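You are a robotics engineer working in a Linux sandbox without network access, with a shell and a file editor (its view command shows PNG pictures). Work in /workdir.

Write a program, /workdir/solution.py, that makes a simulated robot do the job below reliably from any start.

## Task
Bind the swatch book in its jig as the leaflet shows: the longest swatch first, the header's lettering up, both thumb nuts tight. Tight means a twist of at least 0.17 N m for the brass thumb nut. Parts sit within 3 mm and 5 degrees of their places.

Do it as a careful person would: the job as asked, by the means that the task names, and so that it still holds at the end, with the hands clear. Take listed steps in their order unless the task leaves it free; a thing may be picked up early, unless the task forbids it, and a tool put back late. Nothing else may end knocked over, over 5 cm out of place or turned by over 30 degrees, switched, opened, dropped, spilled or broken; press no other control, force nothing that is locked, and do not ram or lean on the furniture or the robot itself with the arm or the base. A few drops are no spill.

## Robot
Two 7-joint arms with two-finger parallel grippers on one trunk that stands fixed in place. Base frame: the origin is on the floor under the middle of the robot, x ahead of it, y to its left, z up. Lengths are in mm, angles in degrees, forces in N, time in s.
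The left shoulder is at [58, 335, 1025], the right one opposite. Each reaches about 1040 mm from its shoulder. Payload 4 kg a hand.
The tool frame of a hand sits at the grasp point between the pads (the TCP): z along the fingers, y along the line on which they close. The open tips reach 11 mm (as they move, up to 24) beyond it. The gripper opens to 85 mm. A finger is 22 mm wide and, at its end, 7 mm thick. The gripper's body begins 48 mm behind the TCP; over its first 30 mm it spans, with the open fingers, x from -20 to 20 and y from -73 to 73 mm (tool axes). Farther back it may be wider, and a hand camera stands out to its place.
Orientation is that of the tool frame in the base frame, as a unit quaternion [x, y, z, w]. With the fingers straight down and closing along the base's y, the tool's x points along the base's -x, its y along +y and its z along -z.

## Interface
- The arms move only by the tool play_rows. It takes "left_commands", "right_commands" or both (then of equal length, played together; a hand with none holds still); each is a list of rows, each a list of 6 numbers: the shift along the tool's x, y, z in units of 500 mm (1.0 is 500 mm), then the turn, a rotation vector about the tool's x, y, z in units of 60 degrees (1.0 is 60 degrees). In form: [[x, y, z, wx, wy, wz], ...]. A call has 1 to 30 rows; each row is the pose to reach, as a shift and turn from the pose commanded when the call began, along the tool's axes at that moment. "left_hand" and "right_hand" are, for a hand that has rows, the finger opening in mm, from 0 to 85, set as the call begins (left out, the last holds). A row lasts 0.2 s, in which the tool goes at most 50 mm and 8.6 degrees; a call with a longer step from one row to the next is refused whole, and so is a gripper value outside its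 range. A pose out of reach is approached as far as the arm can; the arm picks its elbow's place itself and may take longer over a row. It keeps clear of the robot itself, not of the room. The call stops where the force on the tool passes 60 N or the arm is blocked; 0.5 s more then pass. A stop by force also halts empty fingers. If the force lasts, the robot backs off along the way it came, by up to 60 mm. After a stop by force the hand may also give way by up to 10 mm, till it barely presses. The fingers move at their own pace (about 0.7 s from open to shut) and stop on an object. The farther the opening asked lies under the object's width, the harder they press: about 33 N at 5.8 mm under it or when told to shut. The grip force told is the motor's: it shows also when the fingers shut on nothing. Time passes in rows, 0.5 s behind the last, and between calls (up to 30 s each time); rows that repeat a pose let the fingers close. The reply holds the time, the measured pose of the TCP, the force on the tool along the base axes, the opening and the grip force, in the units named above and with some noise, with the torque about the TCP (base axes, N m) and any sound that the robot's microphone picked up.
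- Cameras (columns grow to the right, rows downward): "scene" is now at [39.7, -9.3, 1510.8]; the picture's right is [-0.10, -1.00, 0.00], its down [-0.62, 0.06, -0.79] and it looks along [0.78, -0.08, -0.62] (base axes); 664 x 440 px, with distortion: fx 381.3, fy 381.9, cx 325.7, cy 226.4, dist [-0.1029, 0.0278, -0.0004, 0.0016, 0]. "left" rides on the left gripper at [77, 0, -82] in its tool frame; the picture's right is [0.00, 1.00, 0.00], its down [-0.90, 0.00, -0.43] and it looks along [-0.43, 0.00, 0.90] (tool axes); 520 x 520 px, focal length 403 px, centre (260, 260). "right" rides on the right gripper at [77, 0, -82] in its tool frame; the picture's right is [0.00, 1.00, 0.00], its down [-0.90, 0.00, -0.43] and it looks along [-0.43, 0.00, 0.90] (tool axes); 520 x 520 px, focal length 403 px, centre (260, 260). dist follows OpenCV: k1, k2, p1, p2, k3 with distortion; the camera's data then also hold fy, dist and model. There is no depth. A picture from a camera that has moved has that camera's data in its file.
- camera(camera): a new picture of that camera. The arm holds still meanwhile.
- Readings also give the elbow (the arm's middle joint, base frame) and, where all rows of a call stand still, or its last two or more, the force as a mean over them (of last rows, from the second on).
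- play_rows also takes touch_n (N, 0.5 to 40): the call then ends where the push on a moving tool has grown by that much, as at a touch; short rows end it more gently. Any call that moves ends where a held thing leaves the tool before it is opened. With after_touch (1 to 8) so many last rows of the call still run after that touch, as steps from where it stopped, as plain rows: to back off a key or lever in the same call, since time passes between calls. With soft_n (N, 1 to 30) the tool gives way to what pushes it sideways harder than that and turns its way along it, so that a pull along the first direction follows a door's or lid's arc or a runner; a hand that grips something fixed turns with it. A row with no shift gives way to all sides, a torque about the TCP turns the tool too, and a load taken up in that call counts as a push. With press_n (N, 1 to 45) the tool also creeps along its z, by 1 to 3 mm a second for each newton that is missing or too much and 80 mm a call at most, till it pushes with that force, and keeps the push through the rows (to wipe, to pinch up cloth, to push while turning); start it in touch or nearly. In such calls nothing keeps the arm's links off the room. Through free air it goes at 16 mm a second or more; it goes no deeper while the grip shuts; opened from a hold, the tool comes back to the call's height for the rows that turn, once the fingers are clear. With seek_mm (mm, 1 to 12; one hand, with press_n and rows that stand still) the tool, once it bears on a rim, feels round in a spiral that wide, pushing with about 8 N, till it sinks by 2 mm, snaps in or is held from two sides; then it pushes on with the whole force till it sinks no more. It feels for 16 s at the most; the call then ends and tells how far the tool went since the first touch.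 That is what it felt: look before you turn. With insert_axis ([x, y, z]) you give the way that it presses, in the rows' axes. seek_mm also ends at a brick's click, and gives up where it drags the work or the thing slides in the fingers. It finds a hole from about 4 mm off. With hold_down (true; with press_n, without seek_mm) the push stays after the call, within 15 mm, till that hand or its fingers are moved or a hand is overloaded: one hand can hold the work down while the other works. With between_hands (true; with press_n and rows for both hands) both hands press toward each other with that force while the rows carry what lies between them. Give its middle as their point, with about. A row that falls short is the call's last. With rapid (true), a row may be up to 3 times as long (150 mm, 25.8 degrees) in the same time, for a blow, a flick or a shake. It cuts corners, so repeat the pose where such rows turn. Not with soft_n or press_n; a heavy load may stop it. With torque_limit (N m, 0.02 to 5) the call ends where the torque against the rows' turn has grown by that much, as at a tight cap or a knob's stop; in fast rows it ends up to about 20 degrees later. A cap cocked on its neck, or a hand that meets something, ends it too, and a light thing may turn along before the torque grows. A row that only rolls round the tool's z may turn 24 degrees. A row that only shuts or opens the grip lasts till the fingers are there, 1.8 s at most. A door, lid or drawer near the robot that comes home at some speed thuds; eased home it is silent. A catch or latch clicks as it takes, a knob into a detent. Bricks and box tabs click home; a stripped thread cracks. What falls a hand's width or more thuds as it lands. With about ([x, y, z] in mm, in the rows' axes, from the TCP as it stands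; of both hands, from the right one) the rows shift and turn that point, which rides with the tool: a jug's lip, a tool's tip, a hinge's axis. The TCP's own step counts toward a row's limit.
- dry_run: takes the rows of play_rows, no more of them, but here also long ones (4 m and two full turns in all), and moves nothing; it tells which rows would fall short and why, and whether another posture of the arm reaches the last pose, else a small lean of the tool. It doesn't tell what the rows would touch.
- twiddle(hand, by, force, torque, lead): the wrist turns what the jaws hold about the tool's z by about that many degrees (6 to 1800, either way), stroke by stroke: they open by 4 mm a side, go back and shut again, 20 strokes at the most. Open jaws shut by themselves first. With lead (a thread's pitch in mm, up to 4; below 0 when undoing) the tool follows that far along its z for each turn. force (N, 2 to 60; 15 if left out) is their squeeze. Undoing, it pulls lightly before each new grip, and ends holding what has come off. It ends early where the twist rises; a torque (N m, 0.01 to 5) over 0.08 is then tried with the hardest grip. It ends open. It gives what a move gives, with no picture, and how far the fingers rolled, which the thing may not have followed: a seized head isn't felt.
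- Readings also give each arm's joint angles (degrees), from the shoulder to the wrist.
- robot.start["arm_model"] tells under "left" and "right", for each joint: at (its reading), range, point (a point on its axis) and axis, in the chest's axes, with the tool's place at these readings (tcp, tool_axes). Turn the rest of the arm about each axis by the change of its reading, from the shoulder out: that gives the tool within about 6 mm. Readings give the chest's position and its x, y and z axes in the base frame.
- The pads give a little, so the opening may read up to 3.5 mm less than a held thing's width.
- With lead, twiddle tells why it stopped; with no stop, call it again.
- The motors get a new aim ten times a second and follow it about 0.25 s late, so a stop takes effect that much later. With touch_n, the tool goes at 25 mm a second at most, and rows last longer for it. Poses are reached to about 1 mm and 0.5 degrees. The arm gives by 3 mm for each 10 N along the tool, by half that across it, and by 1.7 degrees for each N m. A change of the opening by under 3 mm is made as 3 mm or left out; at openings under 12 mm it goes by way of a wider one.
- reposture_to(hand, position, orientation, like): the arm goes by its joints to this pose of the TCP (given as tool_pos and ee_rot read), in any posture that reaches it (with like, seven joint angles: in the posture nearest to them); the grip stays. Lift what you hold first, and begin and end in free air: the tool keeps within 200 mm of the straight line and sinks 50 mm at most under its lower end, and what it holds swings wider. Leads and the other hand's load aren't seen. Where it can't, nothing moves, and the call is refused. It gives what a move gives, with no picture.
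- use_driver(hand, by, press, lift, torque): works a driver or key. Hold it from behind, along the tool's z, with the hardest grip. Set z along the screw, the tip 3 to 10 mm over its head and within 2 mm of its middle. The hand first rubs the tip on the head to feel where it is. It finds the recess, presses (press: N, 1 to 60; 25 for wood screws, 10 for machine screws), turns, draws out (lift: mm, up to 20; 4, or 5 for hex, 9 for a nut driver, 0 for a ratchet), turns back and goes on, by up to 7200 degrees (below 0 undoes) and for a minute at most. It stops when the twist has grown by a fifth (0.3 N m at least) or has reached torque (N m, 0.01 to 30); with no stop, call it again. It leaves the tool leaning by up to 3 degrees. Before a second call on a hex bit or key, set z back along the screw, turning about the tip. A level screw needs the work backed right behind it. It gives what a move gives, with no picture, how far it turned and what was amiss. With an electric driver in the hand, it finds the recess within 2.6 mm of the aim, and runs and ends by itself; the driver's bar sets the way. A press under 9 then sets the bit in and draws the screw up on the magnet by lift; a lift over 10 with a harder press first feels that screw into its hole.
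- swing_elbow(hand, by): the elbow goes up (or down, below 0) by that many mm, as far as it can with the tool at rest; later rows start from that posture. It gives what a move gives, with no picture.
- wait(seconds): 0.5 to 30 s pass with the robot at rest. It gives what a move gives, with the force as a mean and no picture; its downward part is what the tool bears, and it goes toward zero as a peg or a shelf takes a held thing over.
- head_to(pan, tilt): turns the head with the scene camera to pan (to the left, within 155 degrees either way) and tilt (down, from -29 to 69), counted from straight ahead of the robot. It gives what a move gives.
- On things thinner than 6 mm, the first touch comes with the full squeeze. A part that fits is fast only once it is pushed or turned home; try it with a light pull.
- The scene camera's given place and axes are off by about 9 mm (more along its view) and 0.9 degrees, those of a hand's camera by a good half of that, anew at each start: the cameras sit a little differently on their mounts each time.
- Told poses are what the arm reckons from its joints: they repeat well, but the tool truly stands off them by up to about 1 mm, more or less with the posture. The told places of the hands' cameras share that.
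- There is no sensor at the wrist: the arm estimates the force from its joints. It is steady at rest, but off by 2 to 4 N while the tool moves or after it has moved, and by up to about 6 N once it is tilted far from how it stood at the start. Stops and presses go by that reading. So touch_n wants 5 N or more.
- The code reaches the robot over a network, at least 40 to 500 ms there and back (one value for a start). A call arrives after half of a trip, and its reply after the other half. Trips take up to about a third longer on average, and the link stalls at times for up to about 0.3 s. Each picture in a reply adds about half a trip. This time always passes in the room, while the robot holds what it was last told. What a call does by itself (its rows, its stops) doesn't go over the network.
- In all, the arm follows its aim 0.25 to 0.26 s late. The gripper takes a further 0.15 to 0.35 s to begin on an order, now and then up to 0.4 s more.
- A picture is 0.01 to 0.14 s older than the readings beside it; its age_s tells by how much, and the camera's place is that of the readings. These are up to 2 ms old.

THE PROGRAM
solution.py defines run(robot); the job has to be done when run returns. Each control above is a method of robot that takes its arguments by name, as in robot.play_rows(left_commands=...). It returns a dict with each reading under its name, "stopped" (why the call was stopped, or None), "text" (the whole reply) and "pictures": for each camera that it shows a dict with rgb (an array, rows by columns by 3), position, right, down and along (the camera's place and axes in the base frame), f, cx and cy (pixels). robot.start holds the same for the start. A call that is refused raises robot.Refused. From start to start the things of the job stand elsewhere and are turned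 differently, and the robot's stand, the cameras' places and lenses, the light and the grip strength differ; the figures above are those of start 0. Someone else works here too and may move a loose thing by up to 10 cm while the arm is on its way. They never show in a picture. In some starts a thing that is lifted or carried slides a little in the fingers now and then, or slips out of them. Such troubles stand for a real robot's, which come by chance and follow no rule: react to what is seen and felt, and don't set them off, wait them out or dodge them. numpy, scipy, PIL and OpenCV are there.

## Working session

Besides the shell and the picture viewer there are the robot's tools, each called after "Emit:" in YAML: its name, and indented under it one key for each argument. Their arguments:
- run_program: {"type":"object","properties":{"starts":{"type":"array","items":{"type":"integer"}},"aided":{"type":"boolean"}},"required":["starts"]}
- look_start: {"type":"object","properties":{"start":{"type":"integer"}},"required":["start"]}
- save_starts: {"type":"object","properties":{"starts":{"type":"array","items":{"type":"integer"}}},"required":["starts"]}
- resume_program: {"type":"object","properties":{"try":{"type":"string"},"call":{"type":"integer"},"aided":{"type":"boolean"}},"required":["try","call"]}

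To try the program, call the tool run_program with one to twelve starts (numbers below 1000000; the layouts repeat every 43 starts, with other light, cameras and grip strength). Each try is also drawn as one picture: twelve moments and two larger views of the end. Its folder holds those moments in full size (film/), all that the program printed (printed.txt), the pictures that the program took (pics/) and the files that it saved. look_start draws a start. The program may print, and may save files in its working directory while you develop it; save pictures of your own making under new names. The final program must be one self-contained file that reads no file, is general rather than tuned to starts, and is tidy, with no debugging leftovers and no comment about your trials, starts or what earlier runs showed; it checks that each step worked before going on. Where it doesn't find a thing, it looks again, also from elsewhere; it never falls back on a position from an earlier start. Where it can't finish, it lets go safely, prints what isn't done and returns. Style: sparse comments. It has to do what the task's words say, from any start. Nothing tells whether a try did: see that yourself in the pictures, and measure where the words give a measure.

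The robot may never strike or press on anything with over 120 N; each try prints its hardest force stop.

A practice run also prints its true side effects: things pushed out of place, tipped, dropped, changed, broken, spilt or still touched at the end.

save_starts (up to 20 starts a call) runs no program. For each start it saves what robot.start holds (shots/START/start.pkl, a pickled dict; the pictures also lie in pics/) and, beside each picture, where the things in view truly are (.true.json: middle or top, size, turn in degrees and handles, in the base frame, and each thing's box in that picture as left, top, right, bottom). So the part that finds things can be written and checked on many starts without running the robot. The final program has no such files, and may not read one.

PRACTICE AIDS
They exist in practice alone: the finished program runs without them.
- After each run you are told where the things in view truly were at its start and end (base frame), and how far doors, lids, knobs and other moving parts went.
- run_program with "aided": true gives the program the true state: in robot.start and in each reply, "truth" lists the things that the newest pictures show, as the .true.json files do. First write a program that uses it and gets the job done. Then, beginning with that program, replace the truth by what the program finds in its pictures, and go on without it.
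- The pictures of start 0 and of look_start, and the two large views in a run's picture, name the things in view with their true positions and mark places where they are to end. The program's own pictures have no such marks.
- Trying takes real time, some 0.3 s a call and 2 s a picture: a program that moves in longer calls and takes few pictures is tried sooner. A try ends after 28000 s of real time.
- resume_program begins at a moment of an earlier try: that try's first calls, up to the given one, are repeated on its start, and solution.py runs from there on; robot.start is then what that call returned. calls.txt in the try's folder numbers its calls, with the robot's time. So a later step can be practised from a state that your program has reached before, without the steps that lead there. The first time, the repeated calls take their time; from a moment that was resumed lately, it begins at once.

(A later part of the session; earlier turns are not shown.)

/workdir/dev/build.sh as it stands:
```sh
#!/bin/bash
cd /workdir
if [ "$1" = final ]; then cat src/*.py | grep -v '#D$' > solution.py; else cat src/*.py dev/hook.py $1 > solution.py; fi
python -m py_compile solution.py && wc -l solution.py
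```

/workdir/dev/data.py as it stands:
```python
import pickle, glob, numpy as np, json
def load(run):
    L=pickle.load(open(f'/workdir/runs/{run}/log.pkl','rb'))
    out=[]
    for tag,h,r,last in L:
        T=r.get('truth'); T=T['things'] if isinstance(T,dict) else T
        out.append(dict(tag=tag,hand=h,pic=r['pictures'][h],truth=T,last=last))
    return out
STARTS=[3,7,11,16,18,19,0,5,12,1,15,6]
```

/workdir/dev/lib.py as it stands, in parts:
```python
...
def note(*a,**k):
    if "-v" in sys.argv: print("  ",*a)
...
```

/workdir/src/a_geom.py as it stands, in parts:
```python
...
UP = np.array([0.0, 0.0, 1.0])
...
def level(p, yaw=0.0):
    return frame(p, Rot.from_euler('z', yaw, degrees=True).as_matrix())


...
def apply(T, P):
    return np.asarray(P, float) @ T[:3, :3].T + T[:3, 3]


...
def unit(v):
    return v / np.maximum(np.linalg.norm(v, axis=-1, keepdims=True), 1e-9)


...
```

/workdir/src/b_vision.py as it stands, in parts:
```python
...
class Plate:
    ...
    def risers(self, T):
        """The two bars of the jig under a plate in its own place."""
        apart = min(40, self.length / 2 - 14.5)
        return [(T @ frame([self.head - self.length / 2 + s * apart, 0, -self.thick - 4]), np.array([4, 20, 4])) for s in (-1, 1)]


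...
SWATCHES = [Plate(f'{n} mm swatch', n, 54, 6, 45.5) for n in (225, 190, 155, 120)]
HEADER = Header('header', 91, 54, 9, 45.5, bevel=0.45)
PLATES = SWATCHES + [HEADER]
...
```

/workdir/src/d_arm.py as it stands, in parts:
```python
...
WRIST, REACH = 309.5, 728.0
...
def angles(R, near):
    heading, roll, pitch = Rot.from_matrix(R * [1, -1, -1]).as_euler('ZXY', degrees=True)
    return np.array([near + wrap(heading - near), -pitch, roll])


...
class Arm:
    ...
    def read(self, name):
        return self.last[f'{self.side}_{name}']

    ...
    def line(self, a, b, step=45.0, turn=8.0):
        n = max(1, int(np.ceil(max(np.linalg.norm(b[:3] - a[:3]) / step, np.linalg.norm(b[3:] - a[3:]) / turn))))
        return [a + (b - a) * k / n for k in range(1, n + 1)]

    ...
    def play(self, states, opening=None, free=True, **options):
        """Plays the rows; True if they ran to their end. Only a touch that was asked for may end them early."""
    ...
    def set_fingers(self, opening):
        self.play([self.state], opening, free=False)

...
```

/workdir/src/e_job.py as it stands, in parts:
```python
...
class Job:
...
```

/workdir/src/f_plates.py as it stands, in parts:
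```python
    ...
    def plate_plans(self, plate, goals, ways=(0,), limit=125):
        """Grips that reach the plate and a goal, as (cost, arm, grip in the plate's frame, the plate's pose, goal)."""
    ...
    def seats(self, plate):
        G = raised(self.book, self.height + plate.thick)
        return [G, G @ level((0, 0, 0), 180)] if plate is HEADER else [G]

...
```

Emit:
run_program:
  starts: [1,2,3,5,7,8,11,12,16,18,19,45]
  aided: true

```text
start 1: the program ran to its end; ended at 3 s after 1 calls; force stops 0; side effects: none; picture: runs/019_start1/film.png
truly, at the start (base frame, mm): blue linen swatch middle [650.0, 195.0, 763.0], turned 180.0 degrees; cream linen swatch middle [650.0, -265.0, 763.0], turned 180.0 degrees; red linen swatch middle [650.0, 105.0, 763.0], turned 180.0 degrees; yellow linen swatch middle [650.0, -355.0, 763.0], turned 180.0 degrees; walnut header middle [570.0, -30.0, 764.0], turned -90.0 degrees; brass thumb nut middle [535.0, 121.0, 759.0], turned -32.0 degrees; brass thumb nut middle [744.0, -333.0, 759.0], turned -142.0 degrees; binding jig middle [650.0, -80.0, 750.0], turned -90.0 degrees; swatch book back middle [680.0, -80.0, 778.0], turned -90.0 degrees
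truly, at the end (base frame, mm): blue linen swatch middle [650.0, 195.0, 763.0], turned 180.0 degrees; cream linen swatch middle [650.0, -265.0, 763.0], turned 180.0 degrees; red linen swatch middle [650.0, 105.0, 763.0], turned 180.0 degrees; yellow linen swatch middle [650.0, -355.0, 763.0], turned 180.0 degrees; walnut header middle [570.0, -30.0, 764.0], turned -90.0 degrees; brass thumb nut middle [535.0, 121.0, 759.0], turned -32.0 degrees; brass thumb nut middle [744.0, -333.0, 759.0], turned -142.0 degrees; binding jig middle [650.0, -80.0, 750.0], turned -90.0 degrees; swatch book back middle [680.0, -80.0, 778.0], turned -90.0 degrees
28.0 25.7

start 2: the program ran to its end; ended at 3 s after 1 calls; force stops 0; side effects: none; picture: runs/019_start2/film.png
truly, at the start (base frame, mm): blue linen swatch middle [650.0, 145.0, 763.0], turned -180.0 degrees; cream linen swatch middle [650.0, -315.0, 763.0], turned -180.0 degrees; red linen swatch middle [650.0, 55.0, 763.0], turned -180.0 degrees; yellow linen swatch middle [650.0, -405.0, 763.0], turned -180.0 degrees; walnut header middle [570.0, -80.0, 764.0], turned -90.0 degrees; brass thumb nut middle [550.0, -153.0, 759.0], turned 86.0 degrees; brass thumb nut middle [536.0, 20.0, 759.0], turned -35.0 degrees; binding jig middle [650.0, -130.0, 750.0], turned -90.0 degrees; swatch book back middle [680.0, -130.0, 778.0], turned -90.0 degrees
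truly, at the end (base frame, mm): blue linen swatch middle [650.0, 145.0, 763.0], turned -180.0 degrees; cream linen swatch middle [650.0, -315.0, 763.0], turned -180.0 degrees; red linen swatch middle [650.0, 55.0, 763.0], turned -180.0 degrees; yellow linen swatch middle [650.0, -405.0, 763.0], turned -180.0 degrees; walnut header middle [570.0, -80.0, 764.0], turned -90.0 degrees; brass thumb nut middle [550.0, -153.0, 759.0], turned 86.0 degrees; brass thumb nut middle [536.0, 20.0, 759.0], turned -35.0 degrees; binding jig middle [650.0, -130.0, 750.0], turned -90.0 degrees; swatch book back middle [680.0, -130.0, 778.0], turned -90.0 degrees
34.2 30.8

start 3: the program ran to its end; ended at 3 s after 1 calls; force stops 0; side effects: none; picture: runs/019_start3/film.png
truly, at the start (base frame, mm): blue linen swatch middle [650.0, 295.0, 763.0], turned 180.0 degrees; cream linen swatch middle [650.0, -165.0, 763.0], turned 180.0 degrees; red linen swatch middle [650.0, 205.0, 763.0], turned 180.0 degrees; yellow linen swatch middle [650.0, -255.0, 763.0], turned 180.0 degrees; walnut header middle [570.0, 70.0, 764.0], turned -90.0 degrees; brass thumb nut middle [489.0, -27.0, 749.0], turned 168.0 degrees; brass thumb nut middle [617.0, -56.0, 759.0], turned 91.0 degrees; binding jig middle [650.0, 20.0, 750.0], turned -90.0 degrees; swatch book back middle [680.0, 20.0, 778.0], turned -90.0 degrees
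truly, at the end (base frame, mm): blue linen swatch middle [650.0, 295.0, 763.0], turned 180.0 degrees; cream linen swatch middle [650.0, -165.0, 763.0], turned 180.0 degrees; red linen swatch middle [650.0, 205.0, 763.0], turned 180.0 degrees; yellow linen swatch middle [650.0, -255.0, 763.0], turned 180.0 degrees; walnut header middle [570.0, 70.0, 764.0], turned -90.0 degrees; brass thumb nut middle [489.0, -27.0, 749.0], turned 168.0 degrees; brass thumb nut middle [617.0, -56.0, 759.0], turned 91.0 degrees; binding jig middle [650.0, 20.0, 750.0], turned -90.0 degrees; swatch book back middle [680.0, 20.0, 778.0], turned -90.0 degrees
22.2 20.4

start 5: the program ran to its end; ended at 3 s after 1 calls; force stops 0; side effects: none; picture: runs/019_start5/film.png
truly, at the start (base frame, mm): blue linen swatch middle [750.0, 195.0, 763.0], turned 180.0 degrees; cream linen swatch middle [750.0, -265.0, 763.0], turned 180.0 degrees; red linen swatch middle [750.0, 105.0, 763.0], turned 180.0 degrees; yellow linen swatch middle [750.0, -355.0, 763.0], turned 180.0 degrees; walnut header middle [670.0, -30.0, 764.0], turned -90.0 degrees; brass thumb nut middle [640.0, 118.0, 759.0], turned 127.0 degrees; brass thumb nut middle [654.0, -383.0, 759.0], turned 8.0 degrees
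truly, at the end (base frame, mm): blue linen swatch middle [750.0, 195.0, 763.0], turned 180.0 degrees; cream linen swatch middle [750.0, -265.0, 763.0], turned 180.0 degrees; red linen swatch middle [750.0, 105.0, 763.0], turned 180.0 degrees; yellow linen swatch middle [750.0, -355.0, 763.0], turned 180.0 degrees; walnut header middle [670.0, -30.0, 764.0], turned -90.0 degrees; brass thumb nut middle [640.0, 118.0, 759.0], turned 127.0 degrees; brass thumb nut middle [654.0, -383.0, 759.0], turned 8.0 degrees
32.8 32.2

start 7: the program ran to its end; ended at 3 s after 1 calls; force stops 0; side effects: none; picture: runs/019_start7/film.png
truly, at the start (base frame, mm): blue linen swatch middle [700.0, 145.0, 763.0], turned 180.0 degrees; cream linen swatch middle [700.0, -315.0, 763.0], turned 180.0 degrees; red linen swatch middle [700.0, 55.0, 763.0], turned 180.0 degrees; yellow linen swatch middle [700.0, -405.0, 763.0], turned 180.0 degrees; walnut header middle [620.0, -80.0, 764.0], turned -90.0 degrees; brass thumb nut middle [695.0, -467.0, 759.0], turned -2.0 degrees; brass thumb nut middle [540.0, -188.0, 751.0], turned 75.0 degrees; binding jig middle [700.0, -130.0, 750.0], turned -90.0 degrees; swatch book back middle [730.0, -130.0, 778.0], turned -90.0 degrees
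truly, at the end (base frame, mm): blue linen swatch middle [700.0, 145.0, 763.0], turned 180.0 degrees; cream linen swatch middle [700.0, -315.0, 763.0], turned 180.0 degrees; red linen swatch middle [700.0, 55.0, 763.0], turned 180.0 degrees; yellow linen swatch middle [700.0, -405.0, 763.0], turned 180.0 degrees; walnut header middle [620.0, -80.0, 764.0], turned -90.0 degrees; brass thumb nut middle [695.0, -467.0, 759.0], turned -2.0 degrees; brass thumb nut middle [540.0, -188.0, 751.0], turned 75.0 degrees; binding jig middle [700.0, -130.0, 750.0], turned -90.0 degrees; swatch book back middle [730.0, -130.0, 778.0], turned -90.0 degrees
32.0 30.8

start 8: the program ran to its end; ended at 3 s after 1 calls; force stops 0; side effects: none; picture: runs/019_start8/film.png
truly, at the start (base frame, mm): blue linen swatch middle [750.0, 295.0, 763.0], turned 180.0 degrees; cream linen swatch middle [750.0, -165.0, 763.0], turned 180.0 degrees; red linen swatch middle [750.0, 205.0, 763.0], turned 180.0 degrees; yellow linen swatch middle [750.0, -255.0, 763.0], turned 180.0 degrees; walnut header middle [670.0, 70.0, 764.0], turned -90.0 degrees; brass thumb nut middle [782.0, -314.0, 759.0], turned 3.0 degrees; brass thumb nut middle [659.0, -38.0, 759.0], turned 38.0 degrees
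truly, at the end (base frame, mm): blue linen swatch middle [750.0, 295.0, 763.0], turned 180.0 degrees; cream linen swatch middle [750.0, -165.0, 763.0], turned 180.0 degrees; red linen swatch middle [750.0, 205.0, 763.0], turned 180.0 degrees; yellow linen swatch middle [750.0, -255.0, 763.0], turned 180.0 degrees; walnut header middle [670.0, 70.0, 764.0], turned -90.0 degrees; brass thumb nut middle [782.0, -314.0, 759.0], turned 3.0 degrees; brass thumb nut middle [659.0, -38.0, 759.0], turned 38.0 degrees
43.2 42.4

start 11: the program ran to its end; ended at 3 s after 1 calls; force stops 0; side effects: none; picture: runs/019_start11/film.png
truly, at the start (base frame, mm): blue linen swatch middle [650.0, 145.0, 763.0], turned 180.0 degrees; cream linen swatch middle [650.0, -315.0, 763.0], turned 180.0 degrees; red linen swatch middle [650.0, 55.0, 763.0], turned 180.0 degrees; yellow linen swatch middle [650.0, -405.0, 763.0], turned 180.0 degrees; walnut header middle [570.0, -80.0, 764.0], turned -90.0 degrees; brass thumb nut middle [516.0, 41.0, 759.0], turned 137.0 degrees; brass thumb nut middle [488.0, -73.0, 749.0], turned -53.0 degrees; binding jig middle [650.0, -130.0, 750.0], turned -90.0 degrees; swatch book back middle [680.0, -130.0, 778.0], turned -90.0 degrees
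truly, at the end (base frame, mm): blue linen swatch middle [650.0, 145.0, 763.0], turned 180.0 degrees; cream linen swatch middle [650.0, -315.0, 763.0], turned 180.0 degrees; red linen swatch middle [650.0, 55.0, 763.0], turned 180.0 degrees; yellow linen swatch middle [650.0, -405.0, 763.0], turned 180.0 degrees; walnut header middle [570.0, -80.0, 764.0], turned -90.0 degrees; brass thumb nut middle [516.0, 41.0, 759.0], turned 137.0 degrees; brass thumb nut middle [488.0, -73.0, 749.0], turned -53.0 degrees; binding jig middle [650.0, -130.0, 750.0], turned -90.0 degrees; swatch book back middle [680.0, -130.0, 778.0], turned -90.0 degrees
29.7 30.2

start 12: the program ran to its end; ended at 3 s after 1 calls; force stops 0; side effects: none; picture: runs/019_start12/film.png
truly, at the start (base frame, mm): blue linen swatch middle [650.0, 95.0, 763.0], turned -180.0 degrees; cream linen swatch middle [650.0, -365.0, 763.0], turned -180.0 degrees; red linen swatch middle [650.0, 5.0, 763.0], turned -180.0 degrees; yellow linen swatch middle [650.0, -455.0, 763.0], turned -180.0 degrees; walnut header middle [570.0, -130.0, 764.0], turned -90.0 degrees; brass thumb nut middle [522.0, -206.0, 759.0], turned -172.0 degrees; brass thumb nut middle [522.0, -402.0, 759.0], turned -175.0 degrees; binding jig middle [650.0, -180.0, 750.0], turned -90.0 degrees; swatch book back middle [680.0, -180.0, 778.0], turned -90.0 degrees
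truly, at the end (base frame, mm): blue linen swatch middle [650.0, 95.0, 763.0], turned -180.0 degrees; cream linen swatch middle [650.0, -365.0, 763.0], turned -180.0 degrees; red linen swatch middle [650.0, 5.0, 763.0], turned -180.0 degrees; yellow linen swatch middle [650.0, -455.0, 763.0], turned -180.0 degrees; walnut header middle [570.0, -130.0, 764.0], turned -90.0 degrees; brass thumb nut middle [522.0, -206.0, 759.0], turned -172.0 degrees; brass thumb nut middle [522.0, -402.0, 759.0], turned -175.0 degrees; binding jig middle [650.0, -180.0, 750.0], turned -90.0 degrees; swatch book back middle [680.0, -180.0, 778.0], turned -90.0 degrees
20.4 21.3

start 16: the program ran to its end; ended at 4 s after 1 calls; force stops 0; side effects: none; picture: runs/019_start16/film.png
truly, at the start (base frame, mm): blue linen swatch middle [650.0, 145.0, 763.0], turned 180.0 degrees; cream linen swatch middle [650.0, -315.0, 763.0], turned 180.0 degrees; red linen swatch middle [650.0, 55.0, 763.0], turned 180.0 degrees; yellow linen swatch middle [650.0, -405.0, 763.0], turned 180.0 degrees; walnut header middle [570.0, -80.0, 764.0], turned -90.0 degrees; brass thumb nut middle [487.0, -184.0, 749.0], turned -50.0 degrees; brass thumb nut middle [712.0, -482.0, 749.0], turned -33.0 degrees; binding jig middle [650.0, -130.0, 750.0], turned -90.0 degrees; swatch book back middle [680.0, -130.0, 778.0], turned -90.0 degrees
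truly, at the end (base frame, mm): blue linen swatch middle [650.0, 145.0, 763.0], turned 180.0 degrees; cream linen swatch middle [650.0, -315.0, 763.0], turned 180.0 degrees; red linen swatch middle [650.0, 55.0, 763.0], turned 180.0 degrees; yellow linen swatch middle [650.0, -405.0, 763.0], turned 180.0 degrees; walnut header middle [570.0, -80.0, 764.0], turned -90.0 degrees; brass thumb nut middle [487.0, -184.0, 749.0], turned -50.0 degrees; brass thumb nut middle [712.0, -482.0, 749.0], turned -33.0 degrees; binding jig middle [650.0, -130.0, 750.0], turned -90.0 degrees; swatch book back middle [680.0, -130.0, 778.0], turned -90.0 degrees
27.7 19.9

start 18: the program ran to its end; ended at 3 s after 1 calls; force stops 0; side effects: none; picture: runs/019_start18/film.png
truly, at the start (base frame, mm): blue linen swatch middle [650.0, 245.0, 763.0], turned 180.0 degrees; cream linen swatch middle [650.0, -215.0, 763.0], turned 180.0 degrees; red linen swatch middle [650.0, 155.0, 763.0], turned 180.0 degrees; yellow linen swatch middle [650.0, -305.0, 763.0], turned 180.0 degrees; walnut header middle [570.0, 20.0, 764.0], turned -90.0 degrees; brass thumb nut middle [485.0, -186.0, 752.0], turned 94.0 degrees; brass thumb nut middle [600.0, -385.0, 752.0], turned 179.0 degrees; binding jig middle [650.0, -30.0, 750.0], turned -90.0 degrees; swatch book back middle [680.0, -30.0, 778.0], turned -90.0 degrees
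truly, at the end (base frame, mm): blue linen swatch middle [650.0, 245.0, 763.0], turned 180.0 degrees; cream linen swatch middle [650.0, -215.0, 763.0], turned 180.0 degrees; red linen swatch middle [650.0, 155.0, 763.0], turned 180.0 degrees; yellow linen swatch middle [650.0, -305.0, 763.0], turned 180.0 degrees; walnut header middle [570.0, 20.0, 764.0], turned -90.0 degrees; brass thumb nut middle [485.0, -186.0, 752.0], turned 94.0 degrees; brass thumb nut middle [600.0, -385.0, 752.0], turned 179.0 degrees; binding jig middle [650.0, -30.0, 750.0], turned -90.0 degrees; swatch book back middle [680.0, -30.0, 778.0], turned -90.0 degrees
35.2 35.6

start 19: the program ran to its end; ended at 3 s after 1 calls; force stops 0; side effects: none; picture: runs/019_start19/film.png
truly, at the start (base frame, mm): blue linen swatch middle [650.0, 245.0, 763.0], turned -180.0 degrees; cream linen swatch middle [650.0, -215.0, 763.0], turned -180.0 degrees; red linen swatch middle [650.0, 155.0, 763.0], turned -180.0 degrees; yellow linen swatch middle [650.0, -305.0, 763.0], turned -180.0 degrees; walnut header middle [570.0, 20.0, 764.0], turned -90.0 degrees; brass thumb nut middle [657.0, -365.0, 759.0], turned -39.0 degrees; brass thumb nut middle [607.0, -383.0, 752.0], turned -1.0 degrees; binding jig middle [650.0, -30.0, 750.0], turned -90.0 degrees; swatch book back middle [680.0, -30.0, 778.0], turned -90.0 degrees
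truly, at the end (base frame, mm): blue linen swatch middle [650.0, 245.0, 763.0], turned -180.0 degrees; cream linen swatch middle [650.0, -215.0, 763.0], turned -180.0 degrees; red linen swatch middle [650.0, 155.0, 763.0], turned -180.0 degrees; yellow linen swatch middle [650.0, -305.0, 763.0], turned -180.0 degrees; walnut header middle [570.0, 20.0, 764.0], turned -90.0 degrees; brass thumb nut middle [657.0, -365.0, 759.0], turned -39.0 degrees; brass thumb nut middle [607.0, -383.0, 752.0], turned -1.0 degrees; binding jig middle [650.0, -30.0, 750.0], turned -90.0 degrees; swatch book back middle [680.0, -30.0, 778.0], turned -90.0 degrees
30.2 41.8

start 45: the program ran to its end; ended at 3 s after 1 calls; force stops 0; side effects: none; picture: runs/019_start45/film.png
truly, at the start (base frame, mm): blue linen swatch middle [650.0, 145.0, 763.0], turned -180.0 degrees; cream linen swatch middle [650.0, -315.0, 763.0], turned -180.0 degrees; red linen swatch middle [650.0, 55.0, 763.0], turned -180.0 degrees; yellow linen swatch middle [650.0, -405.0, 763.0], turned -180.0 degrees; walnut header middle [570.0, -80.0, 764.0], turned -90.0 degrees; brass thumb nut middle [550.0, -153.0, 759.0], turned 86.0 degrees; brass thumb nut middle [536.0, 20.0, 759.0], turned -35.0 degrees; binding jig middle [650.0, -130.0, 750.0], turned -90.0 degrees; swatch book back middle [680.0, -130.0, 778.0], turned -90.0 degrees
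truly, at the end (base frame, mm): blue linen swatch middle [650.0, 145.0, 763.0], turned -180.0 degrees; cream linen swatch middle [650.0, -315.0, 763.0], turned -180.0 degrees; red linen swatch middle [650.0, 55.0, 763.0], turned -180.0 degrees; yellow linen swatch middle [650.0, -405.0, 763.0], turned -180.0 degrees; walnut header middle [570.0, -80.0, 764.0], turned -90.0 degrees; brass thumb nut middle [550.0, -153.0, 759.0], turned 86.0 degrees; brass thumb nut middle [536.0, 20.0, 759.0], turned -35.0 degrees; binding jig middle [650.0, -130.0, 750.0], turned -90.0 degrees; swatch book back middle [680.0, -130.0, 778.0], turned -90.0 degrees
13.4 16.4
```

```bash
cd /workdir && grep "strokes: [lr]" runs/016_start18/out.txt; cat > dev/x_twist.py <<'E'
SIDE='left'
def _run(robot):
    st=dict(robot.start); st['pictures']={s:robot.camera(camera=s)['pictures'][s] for s in ('left','right')}; robot.start=st
    side=min(('left','right'),key=lambda s:st[s+'_tool_pos'][2])
    arm=Arm(robot,side); mid=arm.state.copy()
    def yaw():
        robot.camera(camera=side); return [(t['yaw'],t['centre'][2]) for t in robot.truth if 'nut' in t['name']]
    def st_(o): return f'{o.mean():.3f}+-{o.std()/np.sqrt(len(o)):.3f} (sd {o.std():.3f})'
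    def at(h): return mid+[0,0,0,h,0,0]
    def series(h0,h1,step):
        o=[]
        for h in np.arange(h0-step,h1-.01,-step):
            arm.play([at(h)],free=False); o.append(arm.read('moment')[2])
        return np.array(o)
    note('start',side,mid,yaw())
    arm.play(arm.line(arm.state,at(50)),38)
    note('open series',st_(series(50,-50,2.5)))
    for grip in (21.5,20,18.5,12,12):
        arm.play(arm.line(arm.state,at(50)),38); arm.set_fingers(grip); f0=arm.read('finger_force')
        o=series(50,-50,2.5); f=arm.read('finger_force'),arm.read('width'); arm.set_fingers(38)
        note('own',grip,f0,f,'moving',st_(o),o.reshape(4,-1).mean(1),yaw())
    for k in range(14):
        arm.play(arm.line(arm.state,at(50)),38); arm.set_fingers(12); arm.play(arm.line(arm.state,at(-50),turn=4 if k%2 else 8),free=False); arm.set_fingers(38); note('stroke',k,yaw())
    arm.play(arm.line(arm.state,at(50)),38); arm.set_fingers(12); note('last',st_(series(50,-50,2.5))); arm.set_fingers(38)
E
dev/build.sh dev/x_twist.py
```

```text
287 t427 strokes: left 15 47.61 -92.39
438 t754 strokes: left 15 43.33 -96.67
1545 solution.py
```

Emit:
resume_program:
  try: "016_start18"
  call: 376
  aided: true

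```text
start 18: the program ran to its end; ended at 1100 s after 377 calls; force stops 0; side effects: none; picture: runs/020_start18/film.png
truly, at the start (base frame, mm): blue linen swatch middle [650.0, 245.0, 763.0], turned 180.0 degrees; cream linen swatch middle [650.0, -215.0, 763.0], turned 180.0 degrees; red linen swatch middle [650.0, 155.0, 763.0], turned 180.0 degrees; yellow linen swatch middle [650.0, -305.0, 763.0], turned 180.0 degrees; walnut header middle [570.0, 20.0, 764.0], turned -90.0 degrees; brass thumb nut middle [485.0, -186.0, 752.0], turned 94.0 degrees; brass thumb nut middle [600.0, -385.0, 752.0], turned 179.0 degrees; binding jig middle [650.0, -30.0, 750.0], turned -90.0 degrees; swatch book back middle [680.0, -30.0, 778.0], turned -90.0 degrees
truly, at the end (base frame, mm): blue linen swatch middle [680.0, -21.0, 763.0], turned -91.0 degrees; cream linen swatch middle [680.0, -3.0, 769.0], turned -91.0 degrees; red linen swatch middle [679.0, 14.0, 775.0], turned -91.0 degrees; yellow linen swatch middle [680.0, 32.0, 781.0], turned -91.0 degrees; walnut header middle [680.0, 47.0, 788.0], turned -91.0 degrees; brass thumb nut middle [681.0, 75.0, 800.0], turned -70.0 degrees; brass thumb nut middle [600.0, -385.0, 752.0], turned 179.0 degrees; swatch book back middle [680.0, -30.0, 778.0], turned -91.0 degrees; binding jig middle [650.0, -30.0, 750.0], turned -90.0 degrees; swatch book leaflet middle [937.0, -45.0, 873.0], turned -87.0 degrees; tape measure middle [946.0, 235.0, 773.0], turned -111.0 degrees; pliers middle [934.0, 346.0, 748.0], turned 4.0 degrees; staple strip middle [899.0, -299.0, 749.0], turned -86.0 degrees
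```

```bash
cd /workdir && cut -c1-300 runs/020_start18/out.txt
```

```text
3 t0 start: left [679.9   76.   820.4  -22.37  -0.34  -0.07] [(-91.0, 788.0), (-29.0, 800.0), (179.0, 752.0)]
44 t685 open series: 0.065+-0.006 (sd 0.039)
88 t728 own: 21.50 16.60 (22.6, 24.9) moving 0.176+-0.009 (sd 0.055) [0.17 0.17 0.2  0.16] [(-91.0, 788.0), (-32.0, 800.0), (179.0, 752.0)]
132 t770 own: 20 17.30 (18.8, 24.9) moving 0.153+-0.008 (sd 0.051) [0.12 0.18 0.14 0.17] [(-91.0, 788.0), (-34.0, 800.0), (179.0, 752.0)]
176 t814 own: 18.50 24.50 (24.5, 24.4) moving 0.207+-0.011 (sd 0.068) [0.24 0.23 0.21 0.15] [(-91.0, 788.0), (-37.0, 800.0), (179.0, 752.0)]
220 t856 own: 12 44.20 (43.2, 24.9) moving 0.307+-0.014 (sd 0.091) [0.35 0.26 0.38 0.25] [(-91.0, 788.0), (-45.0, 800.0), (179.0, 752.0)]
264 t901 own: 12 43.20 (43.3, 24.9) moving 0.268+-0.014 (sd 0.089) [0.31 0.27 0.27 0.22] [(-91.0, 788.0), (-52.0, 800.0), (179.0, 752.0)]
269 t911 stroke: 0 [(-91.0, 788.0), (-53.0, 800.0), (179.0, 752.0)]
274 t923 stroke: 1 [(-91.0, 788.0), (-55.0, 800.0), (179.0, 752.0)]
279 t933 stroke: 2 [(-91.0, 788.0), (-56.0, 800.0), (179.0, 752.0)]
284 t945 stroke: 3 [(-91.0, 788.0), (-57.0, 800.0), (179.0, 752.0)]
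289 t954 stroke: 4 [(-91.0, 788.0), (-58.0, 800.0), (179.0, 752.0)]
294 t966 stroke: 5 [(-91.0, 788.0), (-59.0, 800.0), (179.0, 752.0)]
299 t976 stroke: 6 [(-91.0, 788.0), (-60.0, 800.0), (179.0, 752.0)]
304 t990 stroke: 7 [(-91.0, 788.0), (-61.0, 800.0), (179.0, 752.0)]
309 t999 stroke: 8 [(-91.0, 788.0), (-61.0, 800.0), (179.0, 752.0)]
314 t1012 stroke: 9 [(-91.0, 788.0), (-62.0, 800.0), (179.0, 752.0)]
319 t1023 stroke: 10 [(-91.0, 788.0), (-63.0, 800.0), (179.0, 752.0)]
324 t1036 stroke: 11 [(-91.0, 788.0), (-64.0, 800.0), (179.0, 752.0)]
329 t1046 stroke: 12 [(-91.0, 788.0), (-65.0, 800.0), (179.0, 752.0)]
334 t1058 stroke: 13 [(-91.0, 788.0), (-66.0, 800.0), (179.0, 752.0)]
376 t1099 last: 0.349+-0.012 (sd 0.076)
```

```bash
cd /workdir && grep -h "out of reach, app" runs/01[1-6]*/out.txt | cut -c1-200 | head; python - <<'E'
import glob,re
for f in sorted(glob.glob('/workdir/runs/01[1-6]*/out.txt')):
    for l in open(f):
        if 'swung' in l:
            j=eval(re.findall(r'\[[^\]]*\]',l)[1])
            if j[5]<20 or abs(j[4])>80 or abs(j[6])>150: print(f.split('/')[3],l.split()[0],j)
E
grep -h "plan: [0-9h]" runs/011_start8/out.txt runs/011_start5/out.txt runs/016_start3/out.txt | sed 's/  */ /g'; grep -c . runs/011_start8/out.txt; grep TROUBLE runs/011_start8/out.txt; cat dev/surveys.py; python - <<'E'
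import pickle
S=pickle.load(open('/workdir/shots/1/start.pkl','rb'))
for j in S['arm_model']['right']['joints'] if 'joints' in S['arm_model']['right'] else [S['arm_model']['right']]: print(j)
E
```

```text
172 t272 stop: left ['left hand out of reach, approached as far as the arm can: row 8 (row 8: joint 1 at its end (1 is at the shoulder); short by 23.0 mm and 0.0 degrees)']
181 t286 stop: left ['left hand out of reach, approached as far as the arm can: row 7 (row 7: joint 1 at its end (1 is at the shoulder); short by 24.0 mm and 0.0 degrees)']
190 t300 stop: left ['left hand out of reach, approached as far as the arm can: row 7 (row 7: joint 1 at its end (1 is at the shoulder); short by 24.0 mm and 0.0 degrees)']
199 t313 stop: left ['left hand out of reach, approached as far as the arm can: row 7 (row 7: joint 1 at its end (1 is at the shoulder); short by 24.0 mm and 0.0 degrees)']
208 t326 stop: left ['left hand out of reach, approached as far as the arm can: row 7 (row 7: joint 1 at its end (1 is at the shoulder); short by 24.0 mm and 0.0 degrees)']
310 t475 stop: right ['right hand out of reach, approached as far as the arm can: row 7 (row 7: joint 4 at its end (1 is at the shoulder); short by 12.0 mm and 1.0 degrees)']
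272 t365 stop: left ['left hand out of reach, approached as far as the arm can: row 10 (row 10: joint 1 at its end (1 is at the shoulder); short by 5.0 mm and 6.0 degrees)']
302 t411 stop: left ['left hand out of reach, approached as far as the arm can: row 8 (row 8: joint 1 at its end (1 is at the shoulder); short by 4.0 mm and 6.0 degrees)']
332 t455 stop: left ['left hand out of reach, approached as far as the arm can: row 8 (row 8: joint 1 at its end (1 is at the shoulder); short by 5.0 mm and 6.0 degrees)']
363 t502 stop: left ['left hand out of reach, approached as far as the arm can: row 10 (row 10: joint 1 at its end (1 is at the shoulder); short by 5.0 mm and 6.0 degrees)']
011_start0 1 [-9.7, 23.1, -24.2, 84.9, 9.6, 74.0, 164.7]
011_start0 107 [30.7, 53.3, 15.7, 84.2, 77.0, -29.8, -67.0]
011_start0 210 [35.3, 60.9, 16.6, 50.0, 160.2, -46.0, -170.1]
011_start0 224 [34.4, 66.5, 19.5, 34.5, 159.1, -56.3, -173.0]
011_start0 389 [50.2, 45.3, 55.0, 77.2, 140.4, -51.1, -173.5]
011_start0 391 [50.2, 45.3, 55.1, 77.2, 140.4, -51.1, -173.4]
011_start0 393 [74.2, 32.9, 66.8, 105.5, 143.1, -39.5, -173.1]
011_start0 395 [74.2, 33.0, 66.9, 105.5, 143.1, -39.5, -173.1]
011_start0 397 [12.0, 32.6, 16.9, 85.4, 165.2, -38.5, -170.0]
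011_start0 414 [32.4, 57.1, 16.0, 58.5, 160.1, -41.7, -168.6]
011_start0 430 [32.1, 60.5, 18.2, 48.6, 159.2, -47.6, -169.9]
011_start1 3 [-15.2, 18.0, -33.1, 84.0, 9.8, 80.9, 161.8]
011_start1 175 [175.4, -59.6, 93.9, 89.6, 84.2, 84.3, -85.0]
011_start1 184 [175.5, -56.5, 97.8, 91.0, 81.6, 80.2, -86.2]
011_start1 193 [175.4, -59.1, 94.5, 90.5, 83.9, 83.5, -86.3]
011_start1 202 [175.6, -58.7, 94.9, 90.6, 83.6, 83.1, -86.4]
011_start1 211 [175.5, -59.6, 93.8, 91.0, 84.6, 84.1, -86.3]
011_start11 3 [3.6, 27.2, -23.8, 80.7, 11.0, 74.4, 152.0]
011_start12 99 [52.7, 43.9, 18.5, 93.7, 31.5, 19.4, -69.6]
011_start12 107 [3.8, 40.4, -13.9, 101.7, -47.8, 14.7, 80.2]
011_start16 1 [10.5, 28.9, -19.5, 73.2, 9.4, 79.5, 150.5]
011_start16 4 [-29.0, 14.4, -39.7, 92.0, 9.4, 76.9, 168.0]
011_start16 194 [13.1, 34.1, -16.3, 143.0, -27.7, -39.7, 15.5]
011_start16 313 [-32.4, 30.9, -69.0, 145.1, 99.1, 31.8, -99.0]
011_start16 336 [-33.3, 47.6, -85.9, 145.1, 95.4, 54.1, -98.6]
011_start16 338 [-33.3, 47.6, -85.9, 145.1, 95.4, 54.0, -98.6]
011_start18 1 [-4.0, 21.7, -25.2, 83.6, 9.3, 76.8, 158.2]
011_start18 4 [3.6, 24.6, -22.0, 77.1, 9.1, 79.9, 154.6]
011_start18 48 [20.3, 49.3, -14.5, 85.7, -31.0, 10.6, 54.8]
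011_start18 255 [33.6, 33.6, -14.0, 122.1, -79.2, -31.9, 46.0]
011_start18 263 [-6.0, 23.9, -22.8, 102.7, -152.8, -33.2, 146.9]
011_start18 272 [-104.0, 45.1, -101.9, 104.9, -134.9, -72.7, 175.0]
011_start18 317 [-104.2, 44.5, -101.4, 104.9, -135.5, -72.1, 175.6]
011_start18 319 [-5.9, 23.8, -22.4, 102.8, -153.2, -32.9, 147.3]
011_start18 328 [-103.8, 44.6, -101.4, 104.6, -135.4, -72.6, 175.4]
011_start18 375 [-103.8, 44.7, -101.5, 104.6, -135.3, -72.7, 175.3]
011_start18 377 [-5.8, 23.9, -22.4, 102.8, -153.0, -32.9, 147.1]
011_start18 386 [-103.8, 44.5, -101.7, 104.5, -135.4, -72.9, 175.2]
011_start18 415 [-103.8, 44.7, -101.7, 104.5, -135.3, -73.0, 175.1]
011_start18 417 [-6.3, 24.0, -23.3, 102.8, -152.1, -33.0, 146.3]
011_start18 426 [-103.7, 44.5, -101.4, 104.7, -135.2, -72.5, 174.9]
011_start18 469 [-103.7, 44.7, -101.6, 104.7, -135.1, -72.6, 174.8]
011_start18 471 [-103.9, 44.7, -101.7, 104.8, -135.1, -72.6, 174.9]
011_start19 3 [-3.0, 22.0, -24.5, 83.6, 9.2, 76.3, 157.9]
011_start2 3 [-5.9, 25.4, -21.4, 84.4, 9.4, 72.0, 163.5]
011_start2 182 [8.6, 42.0, -15.9, 98.9, -33.5, 11.6, 62.0]
011_start3 117 [175.2, -45.4, 135.1, 118.1, 58.4, 58.6, -169.5]
011_start3 122 [175.0, -40.3, 135.3, 117.0, 52.5, 59.7, -163.6]
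011_start3 317 [175.2, -75.4, 94.2, 65.9, 90.0, 94.6, -99.1]
011_start3 325 [175.2, -75.6, 94.0, 65.7, 90.1, 94.7, -99.0]
011_start3 333 [175.3, -75.9, 93.3, 65.5, 90.8, 95.4, -100.1]
011_start3 341 [175.3, -75.7, 93.7, 65.6, 90.4, 95.0, -98.9]
011_start3 349 [175.4, -75.2, 94.8, 65.5, 89.5, 94.5, -99.9]
011_start3 357 [175.4, -74.4, 96.3, 65.5, 88.1, 93.2, -99.8]
011_start5 46 [11.8, 56.3, -13.6, 73.2, -47.2, 19.1, 77.7]
011_start5 112 [12.1, 51.9, -12.9, 78.6, -32.0, 17.9, 59.4]
011_start5 138 [-12.2, 44.0, -13.3, 103.3, -22.1, -12.5, 30.0]
011_start7 3 [-3.1, 22.3, -26.1, 80.9, 9.8, 78.8, 156.8]
011_start7 214 [3.6, 29.4, -11.0, 131.5, 8.3, -16.9, 4.1]
011_start8 192 [9.4, 38.0, -14.9, 109.2, -45.5, 19.0, 91.3]
011_start8 282 [175.4, -64.1, 95.6, 70.7, 86.7, 83.2, -66.4]
011_start8 341 [175.3, -64.1, 96.0, 70.5, 86.5, 82.7, -66.3]
011_start8 401 [175.4, -64.4, 95.6, 70.4, 87.0, 83.1, -65.9]
013_start1 3 [-14.1, 17.8, -31.4, 84.0, 9.2, 80.8, 162.5]
013_start1 171 [14.1, 44.0, -15.6, 94.0, -21.0, 12.1, 45.6]
013_start18 1 [-3.7, 21.6, -24.9, 83.6, 9.1, 76.8, 158.3]
013_start18 4 [4.2, 24.5, -21.1, 77.1, 8.7, 79.9, 155.0]
013_start19 3 [-2.4, 21.9, -23.5, 83.6, 8.8, 76.3, 158.3]
013_start2 3 [-6.0, 25.4, -21.5, 84.4, 9.5, 72.1, 163.4]
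013_start3 74 [-1.1, 42.9, -26.6, 105.7, -52.7, -5.0, 75.7]
016_start18 1 [-4.2, 21.7, -25.5, 83.6, 9.4, 76.8, 158.1]
016_start18 4 [3.4, 24.7, -22.4, 77.1, 9.3, 80.0, 154.5]
016_start3 87 [-10.7, 49.9, -44.5, 98.4, -126.6, -15.9, 167.3]
016_start3 92 [-20.1, 82.4, -91.9, 88.4, -94.9, -57.2, 175.1]
016_start3 94 [12.0, 32.5, -15.1, 106.1, -111.2, -22.3, 96.9]
016_start3 100 [-42.6, 31.3, -19.7, 69.3, -169.8, -81.2, 174.0]
016_start3 111 [-12.1, 21.0, -21.6, 95.0, -164.6, -54.0, 150.7]
016_start3 130 [-10.0, 49.8, -43.3, 97.3, -130.3, -15.9, 170.9]
016_start3 135 [-19.7, 84.4, -94.6, 87.9, -92.7, -60.1, 175.0]
016_start3 137 [10.3, 33.7, -16.7, 104.4, -111.4, -22.7, 97.9]
016_start3 144 [-41.5, 30.4, -17.2, 70.1, -171.4, -80.7, 175.0]
016_start3 156 [21.7, 31.1, -16.2, 90.1, -146.7, -43.4, 124.4]
016_start45 112 [7.7, 42.5, -13.4, 96.3, -40.2, 17.5, 73.2]
78 t126 plan: 225 mm swatch right [-21.53 0. 17.91] [ 0. 30. -0.]
190 t268 plan: 225 mm swatch right [-21.53 0. 17.91] [ 0. 30. -0.]
36 t54 plan: 225 mm swatch right [-36.1 0. 14.65] [ 0. 45. 0.]
69 t105 plan: 190 mm swatch right [-74.8 0. 15.14] [ 0. 40. -0.]
101 t144 plan: 155 mm swatch right [-64.8 0. 15.14] [ 0. 40. -0.]
136 t192 plan: 120 mm swatch right [-26.1 0. 14.65] [ 0. 45. 0.]
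169 t236 plan: header right [-26.1 0. 11.65] [ 0. 45. 0.]
42 t70 plan: 225 mm swatch right [-66.1 0. 11.15] [ 0. 45. 0.]
77 t120 plan: 190 mm swatch right [-64.09 0. 11.96] [ 0. 35. -0.]
121 t190 plan: 190 mm swatch right [-54.09 0. 11.96] [ 0. 35. -0.]
165 t265 plan: 190 mm swatch right [-65.1 0. 11.64] [ 0. 40. -0.]
194 t306 plan: 155 mm swatch right [-43.09 0. 12.11] [ 0. 30. -0.]
225 t350 plan: 120 mm swatch right [-23.09 0. 12.11] [ 0. 30. -0.]
260 t400 plan: header left [-3.89 0. 9.11] [ 0. 30. -0.]
135
35 t50 TROUBLE: the jig with the back in it was not made out
101 t150 TROUBLE: the holes did not go over the posts
213 t307 TROUBLE: the holes did not go over the posts
279 t399 TROUBLE: a pose was out of reach
338 t478 TROUBLE: a pose was out of reach
398 t556 TROUBLE: a pose was out of reach
from lib import *
import json,os
def rawview(f):
    j=json.load(open(f[:-3]+'json')); j['rgb']=np.array(Image.open(f).convert('RGB')); return View(j)
def survey_views(run,which=0):
    s=int(run.split('start')[1]); fs=sorted(glob.glob(f'/workdir/runs/{run}/pics/*.png'))
    fs=[f for f in fs if not os.path.basename(f).startswith('000')]
    scene=rawview([f for f in fs if 'scene' in f][0]); out=[]
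    for side in ('left','right'):
        F=[f for f in fs if side in os.path.basename(f)]
        if len(F)<3: continue
        told=seat(s,side); cache=f'/workdir/runs/{run}/eye_{side}.npy'
        if os.path.exists(cache): eye=np.load(cache)
        else:
            eye=next((e for w in (25,27,23,29,21) for e in [find_camera([(rawview(F[0]),w),(rawview(F[1]),85.3)],told)] if e is not None),None)
            if eye is None: eye=find_camera([(rawview(F[1]),85.3)],told)
            np.save(cache,eye)
        out+=[(f,side,told,eye) for f in F[2:]]
    out.sort(); V=[]
    arms={'left':_A(),'right':_A()}
    for f,side,told,eye in out[8*which:8*which+8]:
        v=rawview(f); tool=v.cam@inv(told); v.cam=tool@eye; v.arm=arms[side]
        V.append(v.without([apply(tool,H) for H in finger_hulls(85.3)]))
    return scene,V
from lib import _A
RUNS=sorted([os.path.basename(p) for p in glob.glob('/workdir/runs/011_start*')],key=lambda r:int(r.split('start')[1]))
def truth_board(run):
    s=int(run.split('start')[1]); t=json.load(open(glob.glob(f'/workdir/shots/{s}/**/*scene.true.json',recursive=True)[0]))
    t=t['things'] if isinstance(t,dict) else t
    return t
if __name__=='__main__':
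    for r in RUNS:
        scene,V=survey_views(r); t=truth_board(r); print(r,len(V),[x['centre'] for x in t if 'bind' in x['name'] or 'back' in x['name']])
{'at': [-36.55, 34.33, -79.42, 83.27, 33.65, 89.6, 139.03], 'range': [[-175.0, 175.0], [-126.0, 126.0], [-175.0, 175.0], [2.0, 145.0], [-175.0, 175.0], [-117.0, 117.0], [-175.0, 175.0]], 'point': [[60.0, -330.0, -128.4], [56.8, -334.3, 0.0], [148.3, -410.1, 173.7], [240.2, -476.7, 351.0], [394.2, -336.2, 353.3], [474.1, -266.6, 352.6], [474.1, -266.3, 185.2]], 'axis': [[0.0, 0.0, 1.0], [0.5955, 0.8033, 0.0], [-0.4531, 0.3359, -0.8258], [-0.5427, 0.6309, 0.5544], [-0.7555, -0.6552, 0.0061], [-0.6552, 0.7555, 0.0004], [-0.0004, -0.0009, 1.0]], 'slides': [False, False, False, False, False, False, False], 'tcp': [474.1, -266.2, 43.1], 'tool_axes': [[-1.0, 0.0006, -0.0004], [0.0006, 1.0, 0.0009], [0.0004, 0.0009, -1.0]]}
```

```bash
cd /workdir/dev && grep -l "plate_plans" *.py; for f in $(grep -l "plate_plans" t*.py); do echo "## $f"; cat $f; done; grep -l nut_grips t*.py; cat sub.py
```

```text
def sub(path, a, b):
    path='/workdir/src/'+path
    s=open(path).read(); assert s.count(a)==1, (path,s.count(a),a); open(path,'w').write(s.replace(a,b))
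def between(path, a, b, new):
    """replace from the start of a up to (not including) b"""
    path='/workdir/src/'+path
    s=open(path).read(); i=s.index(a); j=s.index(b,i) if b else len(s); open(path,'w').write(s[:i]+new+s[j:])
```

```bash
cd /workdir/dev && cat > fake.py <<'E'
from lib import *
class FakeRobot:
    Refused=ValueError
    start=pickle.load(open('/workdir/shots/1/start.pkl','rb'))
def fake(xb,yb):
    job=Job(FakeRobot()); job.board=level([xb,yb,752],90); job.book=level([xb+30,yb+77.5,760],90)
    for p,dy in zip(SWATCHES,(275,-185,185,-275)): job.loose[p]=level([xb+p.length/2-45.5,yb+dy,766],0)
    job.loose[HEADER]=level([xb-80,yb+50,769],90)
    job.risers=[b for p,T in job.loose.items() for b in p.risers(T)]
    for a in job.arms: a.floor=852
    return job
def bend(arm,T):
    w=apply(T,-WRIST*UP)-arm.shoulder; d=min(np.linalg.norm(w),733)
    e=np.arccos((314**2+d*d-420**2)/(2*314*d))-np.arcsin(w[2]/d)
    u=-np.sin(e)*unit(w*[1,1,0])-np.cos(e)*UP
    return np.degrees(np.arcsin(T[:3,2]@u))
E
cat > t21.py <<'E'
from fake import *
for xb in (650,700,750):
  for yb in (20,-30,-80,-130,-180):
    job=fake(xb,yb); out=[]
    for p in PLATES:
        P=sorted(job.plate_plans(p,job.seats(p)),key=lambda q:q[0])
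        def d(q): c,arm,grip,T,G=q; return f'{arm.side[0]}{angles(grip[:3,:3],0)[1]:.0f}/{p.head-grip[0,3]:.0f} c{c:.1f} b{min(bend(arm,T@grip),bend(arm,G@grip)):.0f}'
        Q=[q for q in P if min(bend(q[1],q[3]@q[2]),bend(q[1],q[4]@q[2]))>8]
        out.append((d(P[0]) if P else '-')+(' > '+(d(Q[0]) if Q else '-') if P and (not Q or Q[0] is not P[0]) else ''))
        del job.loose[p]; job.stack.append(p)
    print(xb,yb,' | '.join(out))
E
time python t21.py; python - <<'E'
import json,glob
S=set()
for s in range(20):
    t=json.load(open(glob.glob(f'/workdir/shots/{s}/**/*scene.true.json',recursive=True)[0])); t=t['things'] if isinstance(t,dict) else t
    print(s,[x['centre'][:2] for x in t if 'header' in x['name']],end=' ')
E
```

```text
650 20 r45/112 c0.6 b28 | r35/110 c-0.0 b-8 > r25/108 c0.1 b10 | r30/89 c-0.2 b42 | r30/69 c-0.8 b-3 > r20/67 c-0.6 b17 | l30/49 c-0.5 b44
650 -30 r35/110 c-0.3 b37 | r35/110 c-0.0 b-12 > r25/98 c0.2 b9 | r30/89 c-0.2 b34 | r30/69 c-0.8 b-4 > r20/67 c-0.6 b16 | l30/49 c-0.5 b43
650 -80 r30/109 c-0.4 b42 | r35/110 c-0.0 b-14 > r20/107 c0.4 b16 | r30/89 c-0.2 b28 | r30/69 c-0.8 b-4 > r20/67 c-0.6 b16 | r30/49 c-0.5 b27
650 -130 r30/109 c-0.4 b35 | r35/110 c-0.0 b-15 > r20/107 c0.4 b15 | r30/89 c-0.2 b22 | r30/69 c-0.8 b-3 > r20/67 c-0.6 b17 | r30/49 c-0.5 b28
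650 -180 r30/109 c-0.4 b28 | r35/110 c-0.0 b-15 > r20/107 c0.4 b15 | r30/89 c-0.2 b16 | r30/69 c-0.8 b-1 > r25/68 c-0.8 b9 | r30/49 c-0.5 b30
700 20 r60/124 c3.0 b21 | r35/110 c-0.0 b-2 > r30/99 c0.3 b8 | r35/90 c-0.2 b40 | r35/70 c-0.5 b-6 > r25/88 c0.8 b11 | l30/49 c-0.5 b51
700 -30 r40/111 c0.2 b39 | r35/110 c-0.0 b-5 > r25/108 c0.1 b14 | r30/89 c-0.2 b40 | r30/69 c-0.8 b3 > r25/68 c-0.5 b13 | l30/49 c-0.5 b33
700 -80 r35/110 c-0.4 b40 | r35/110 c-0.0 b-7 > r25/108 c0.1 b13 | r30/89 c-0.2 b33 | r30/69 c-0.8 b3 > r25/68 c-0.8 b13 | r30/49 c-0.5 b33
700 -130 r30/109 c-0.4 b41 | r35/110 c-0.0 b-8 > r25/108 c0.1 b12 | r30/89 c-0.2 b27 | r30/69 c-0.8 b4 > r25/68 c-0.8 b13 | r30/49 c-0.5 b34
700 -180 r30/109 c-0.4 b33 | r35/110 c-0.0 b-8 > r25/108 c0.1 b12 | r30/89 c-0.2 b21 | r30/69 c-0.8 b6 > r25/68 c-0.8 b15 | r30/49 c-0.5 b36
750 20 - | - | - | - | l35/50 c0.1 b37
750 -30 r50/123 c1.9 b32 | r45/112 c1.0 b-18 > - | r50/93 c1.3 b13 | r50/83 c1.8 b-32 > - | l40/61 c0.4 b32
750 -80 r40/111 c0.7 b40 | r40/111 c0.7 b-11 > - | r40/91 c0.5 b22 | r45/72 c0.4 b-21 > - | r45/62 c0.8 b29
750 -130 r35/110 c0.1 b39 | r35/110 c0.5 b-1 > r30/109 c0.6 b9 | r35/90 c0.3 b24 | r40/71 c0.0 b-10 > - | r40/61 c0.4 b34
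750 -180 r30/109 c0.1 b41 | r35/110 c0.5 b-1 > r30/109 c0.5 b9 | r35/90 c0.3 b18 | r35/70 c-0.2 b2 > r30/79 c0.0 b11 | r35/50 c0.1 b39
0 [[670.0, 20.0]] 1 [[570.0, -30.0]] 2 [[570.0, -80.0]] 3 [[570.0, 70.0]] 4 [[620.0, -30.0]] 5 [[670.0, -30.0]] 6 [[570.0, 70.0]] 7 [[620.0, -80.0]] 8 [[670.0, 70.0]] 9 [[570.0, -30.0]] 10 [[620.0, 20.0]] 11 [[570.0, -80.0]] 12 [[570.0, -130.0]] 13 [[570.0, -80.0]] 14 [[570.0, 20.0]] 15 [[620.0, -30.0]] 16 [[570.0, -80.0]] 17 [[570.0, 20.0]] 18 [[570.0, 20.0]] 19 [[570.0, 20.0]] 
real	0m29.829s
user	0m29.547s
sys	0m0.305s
```

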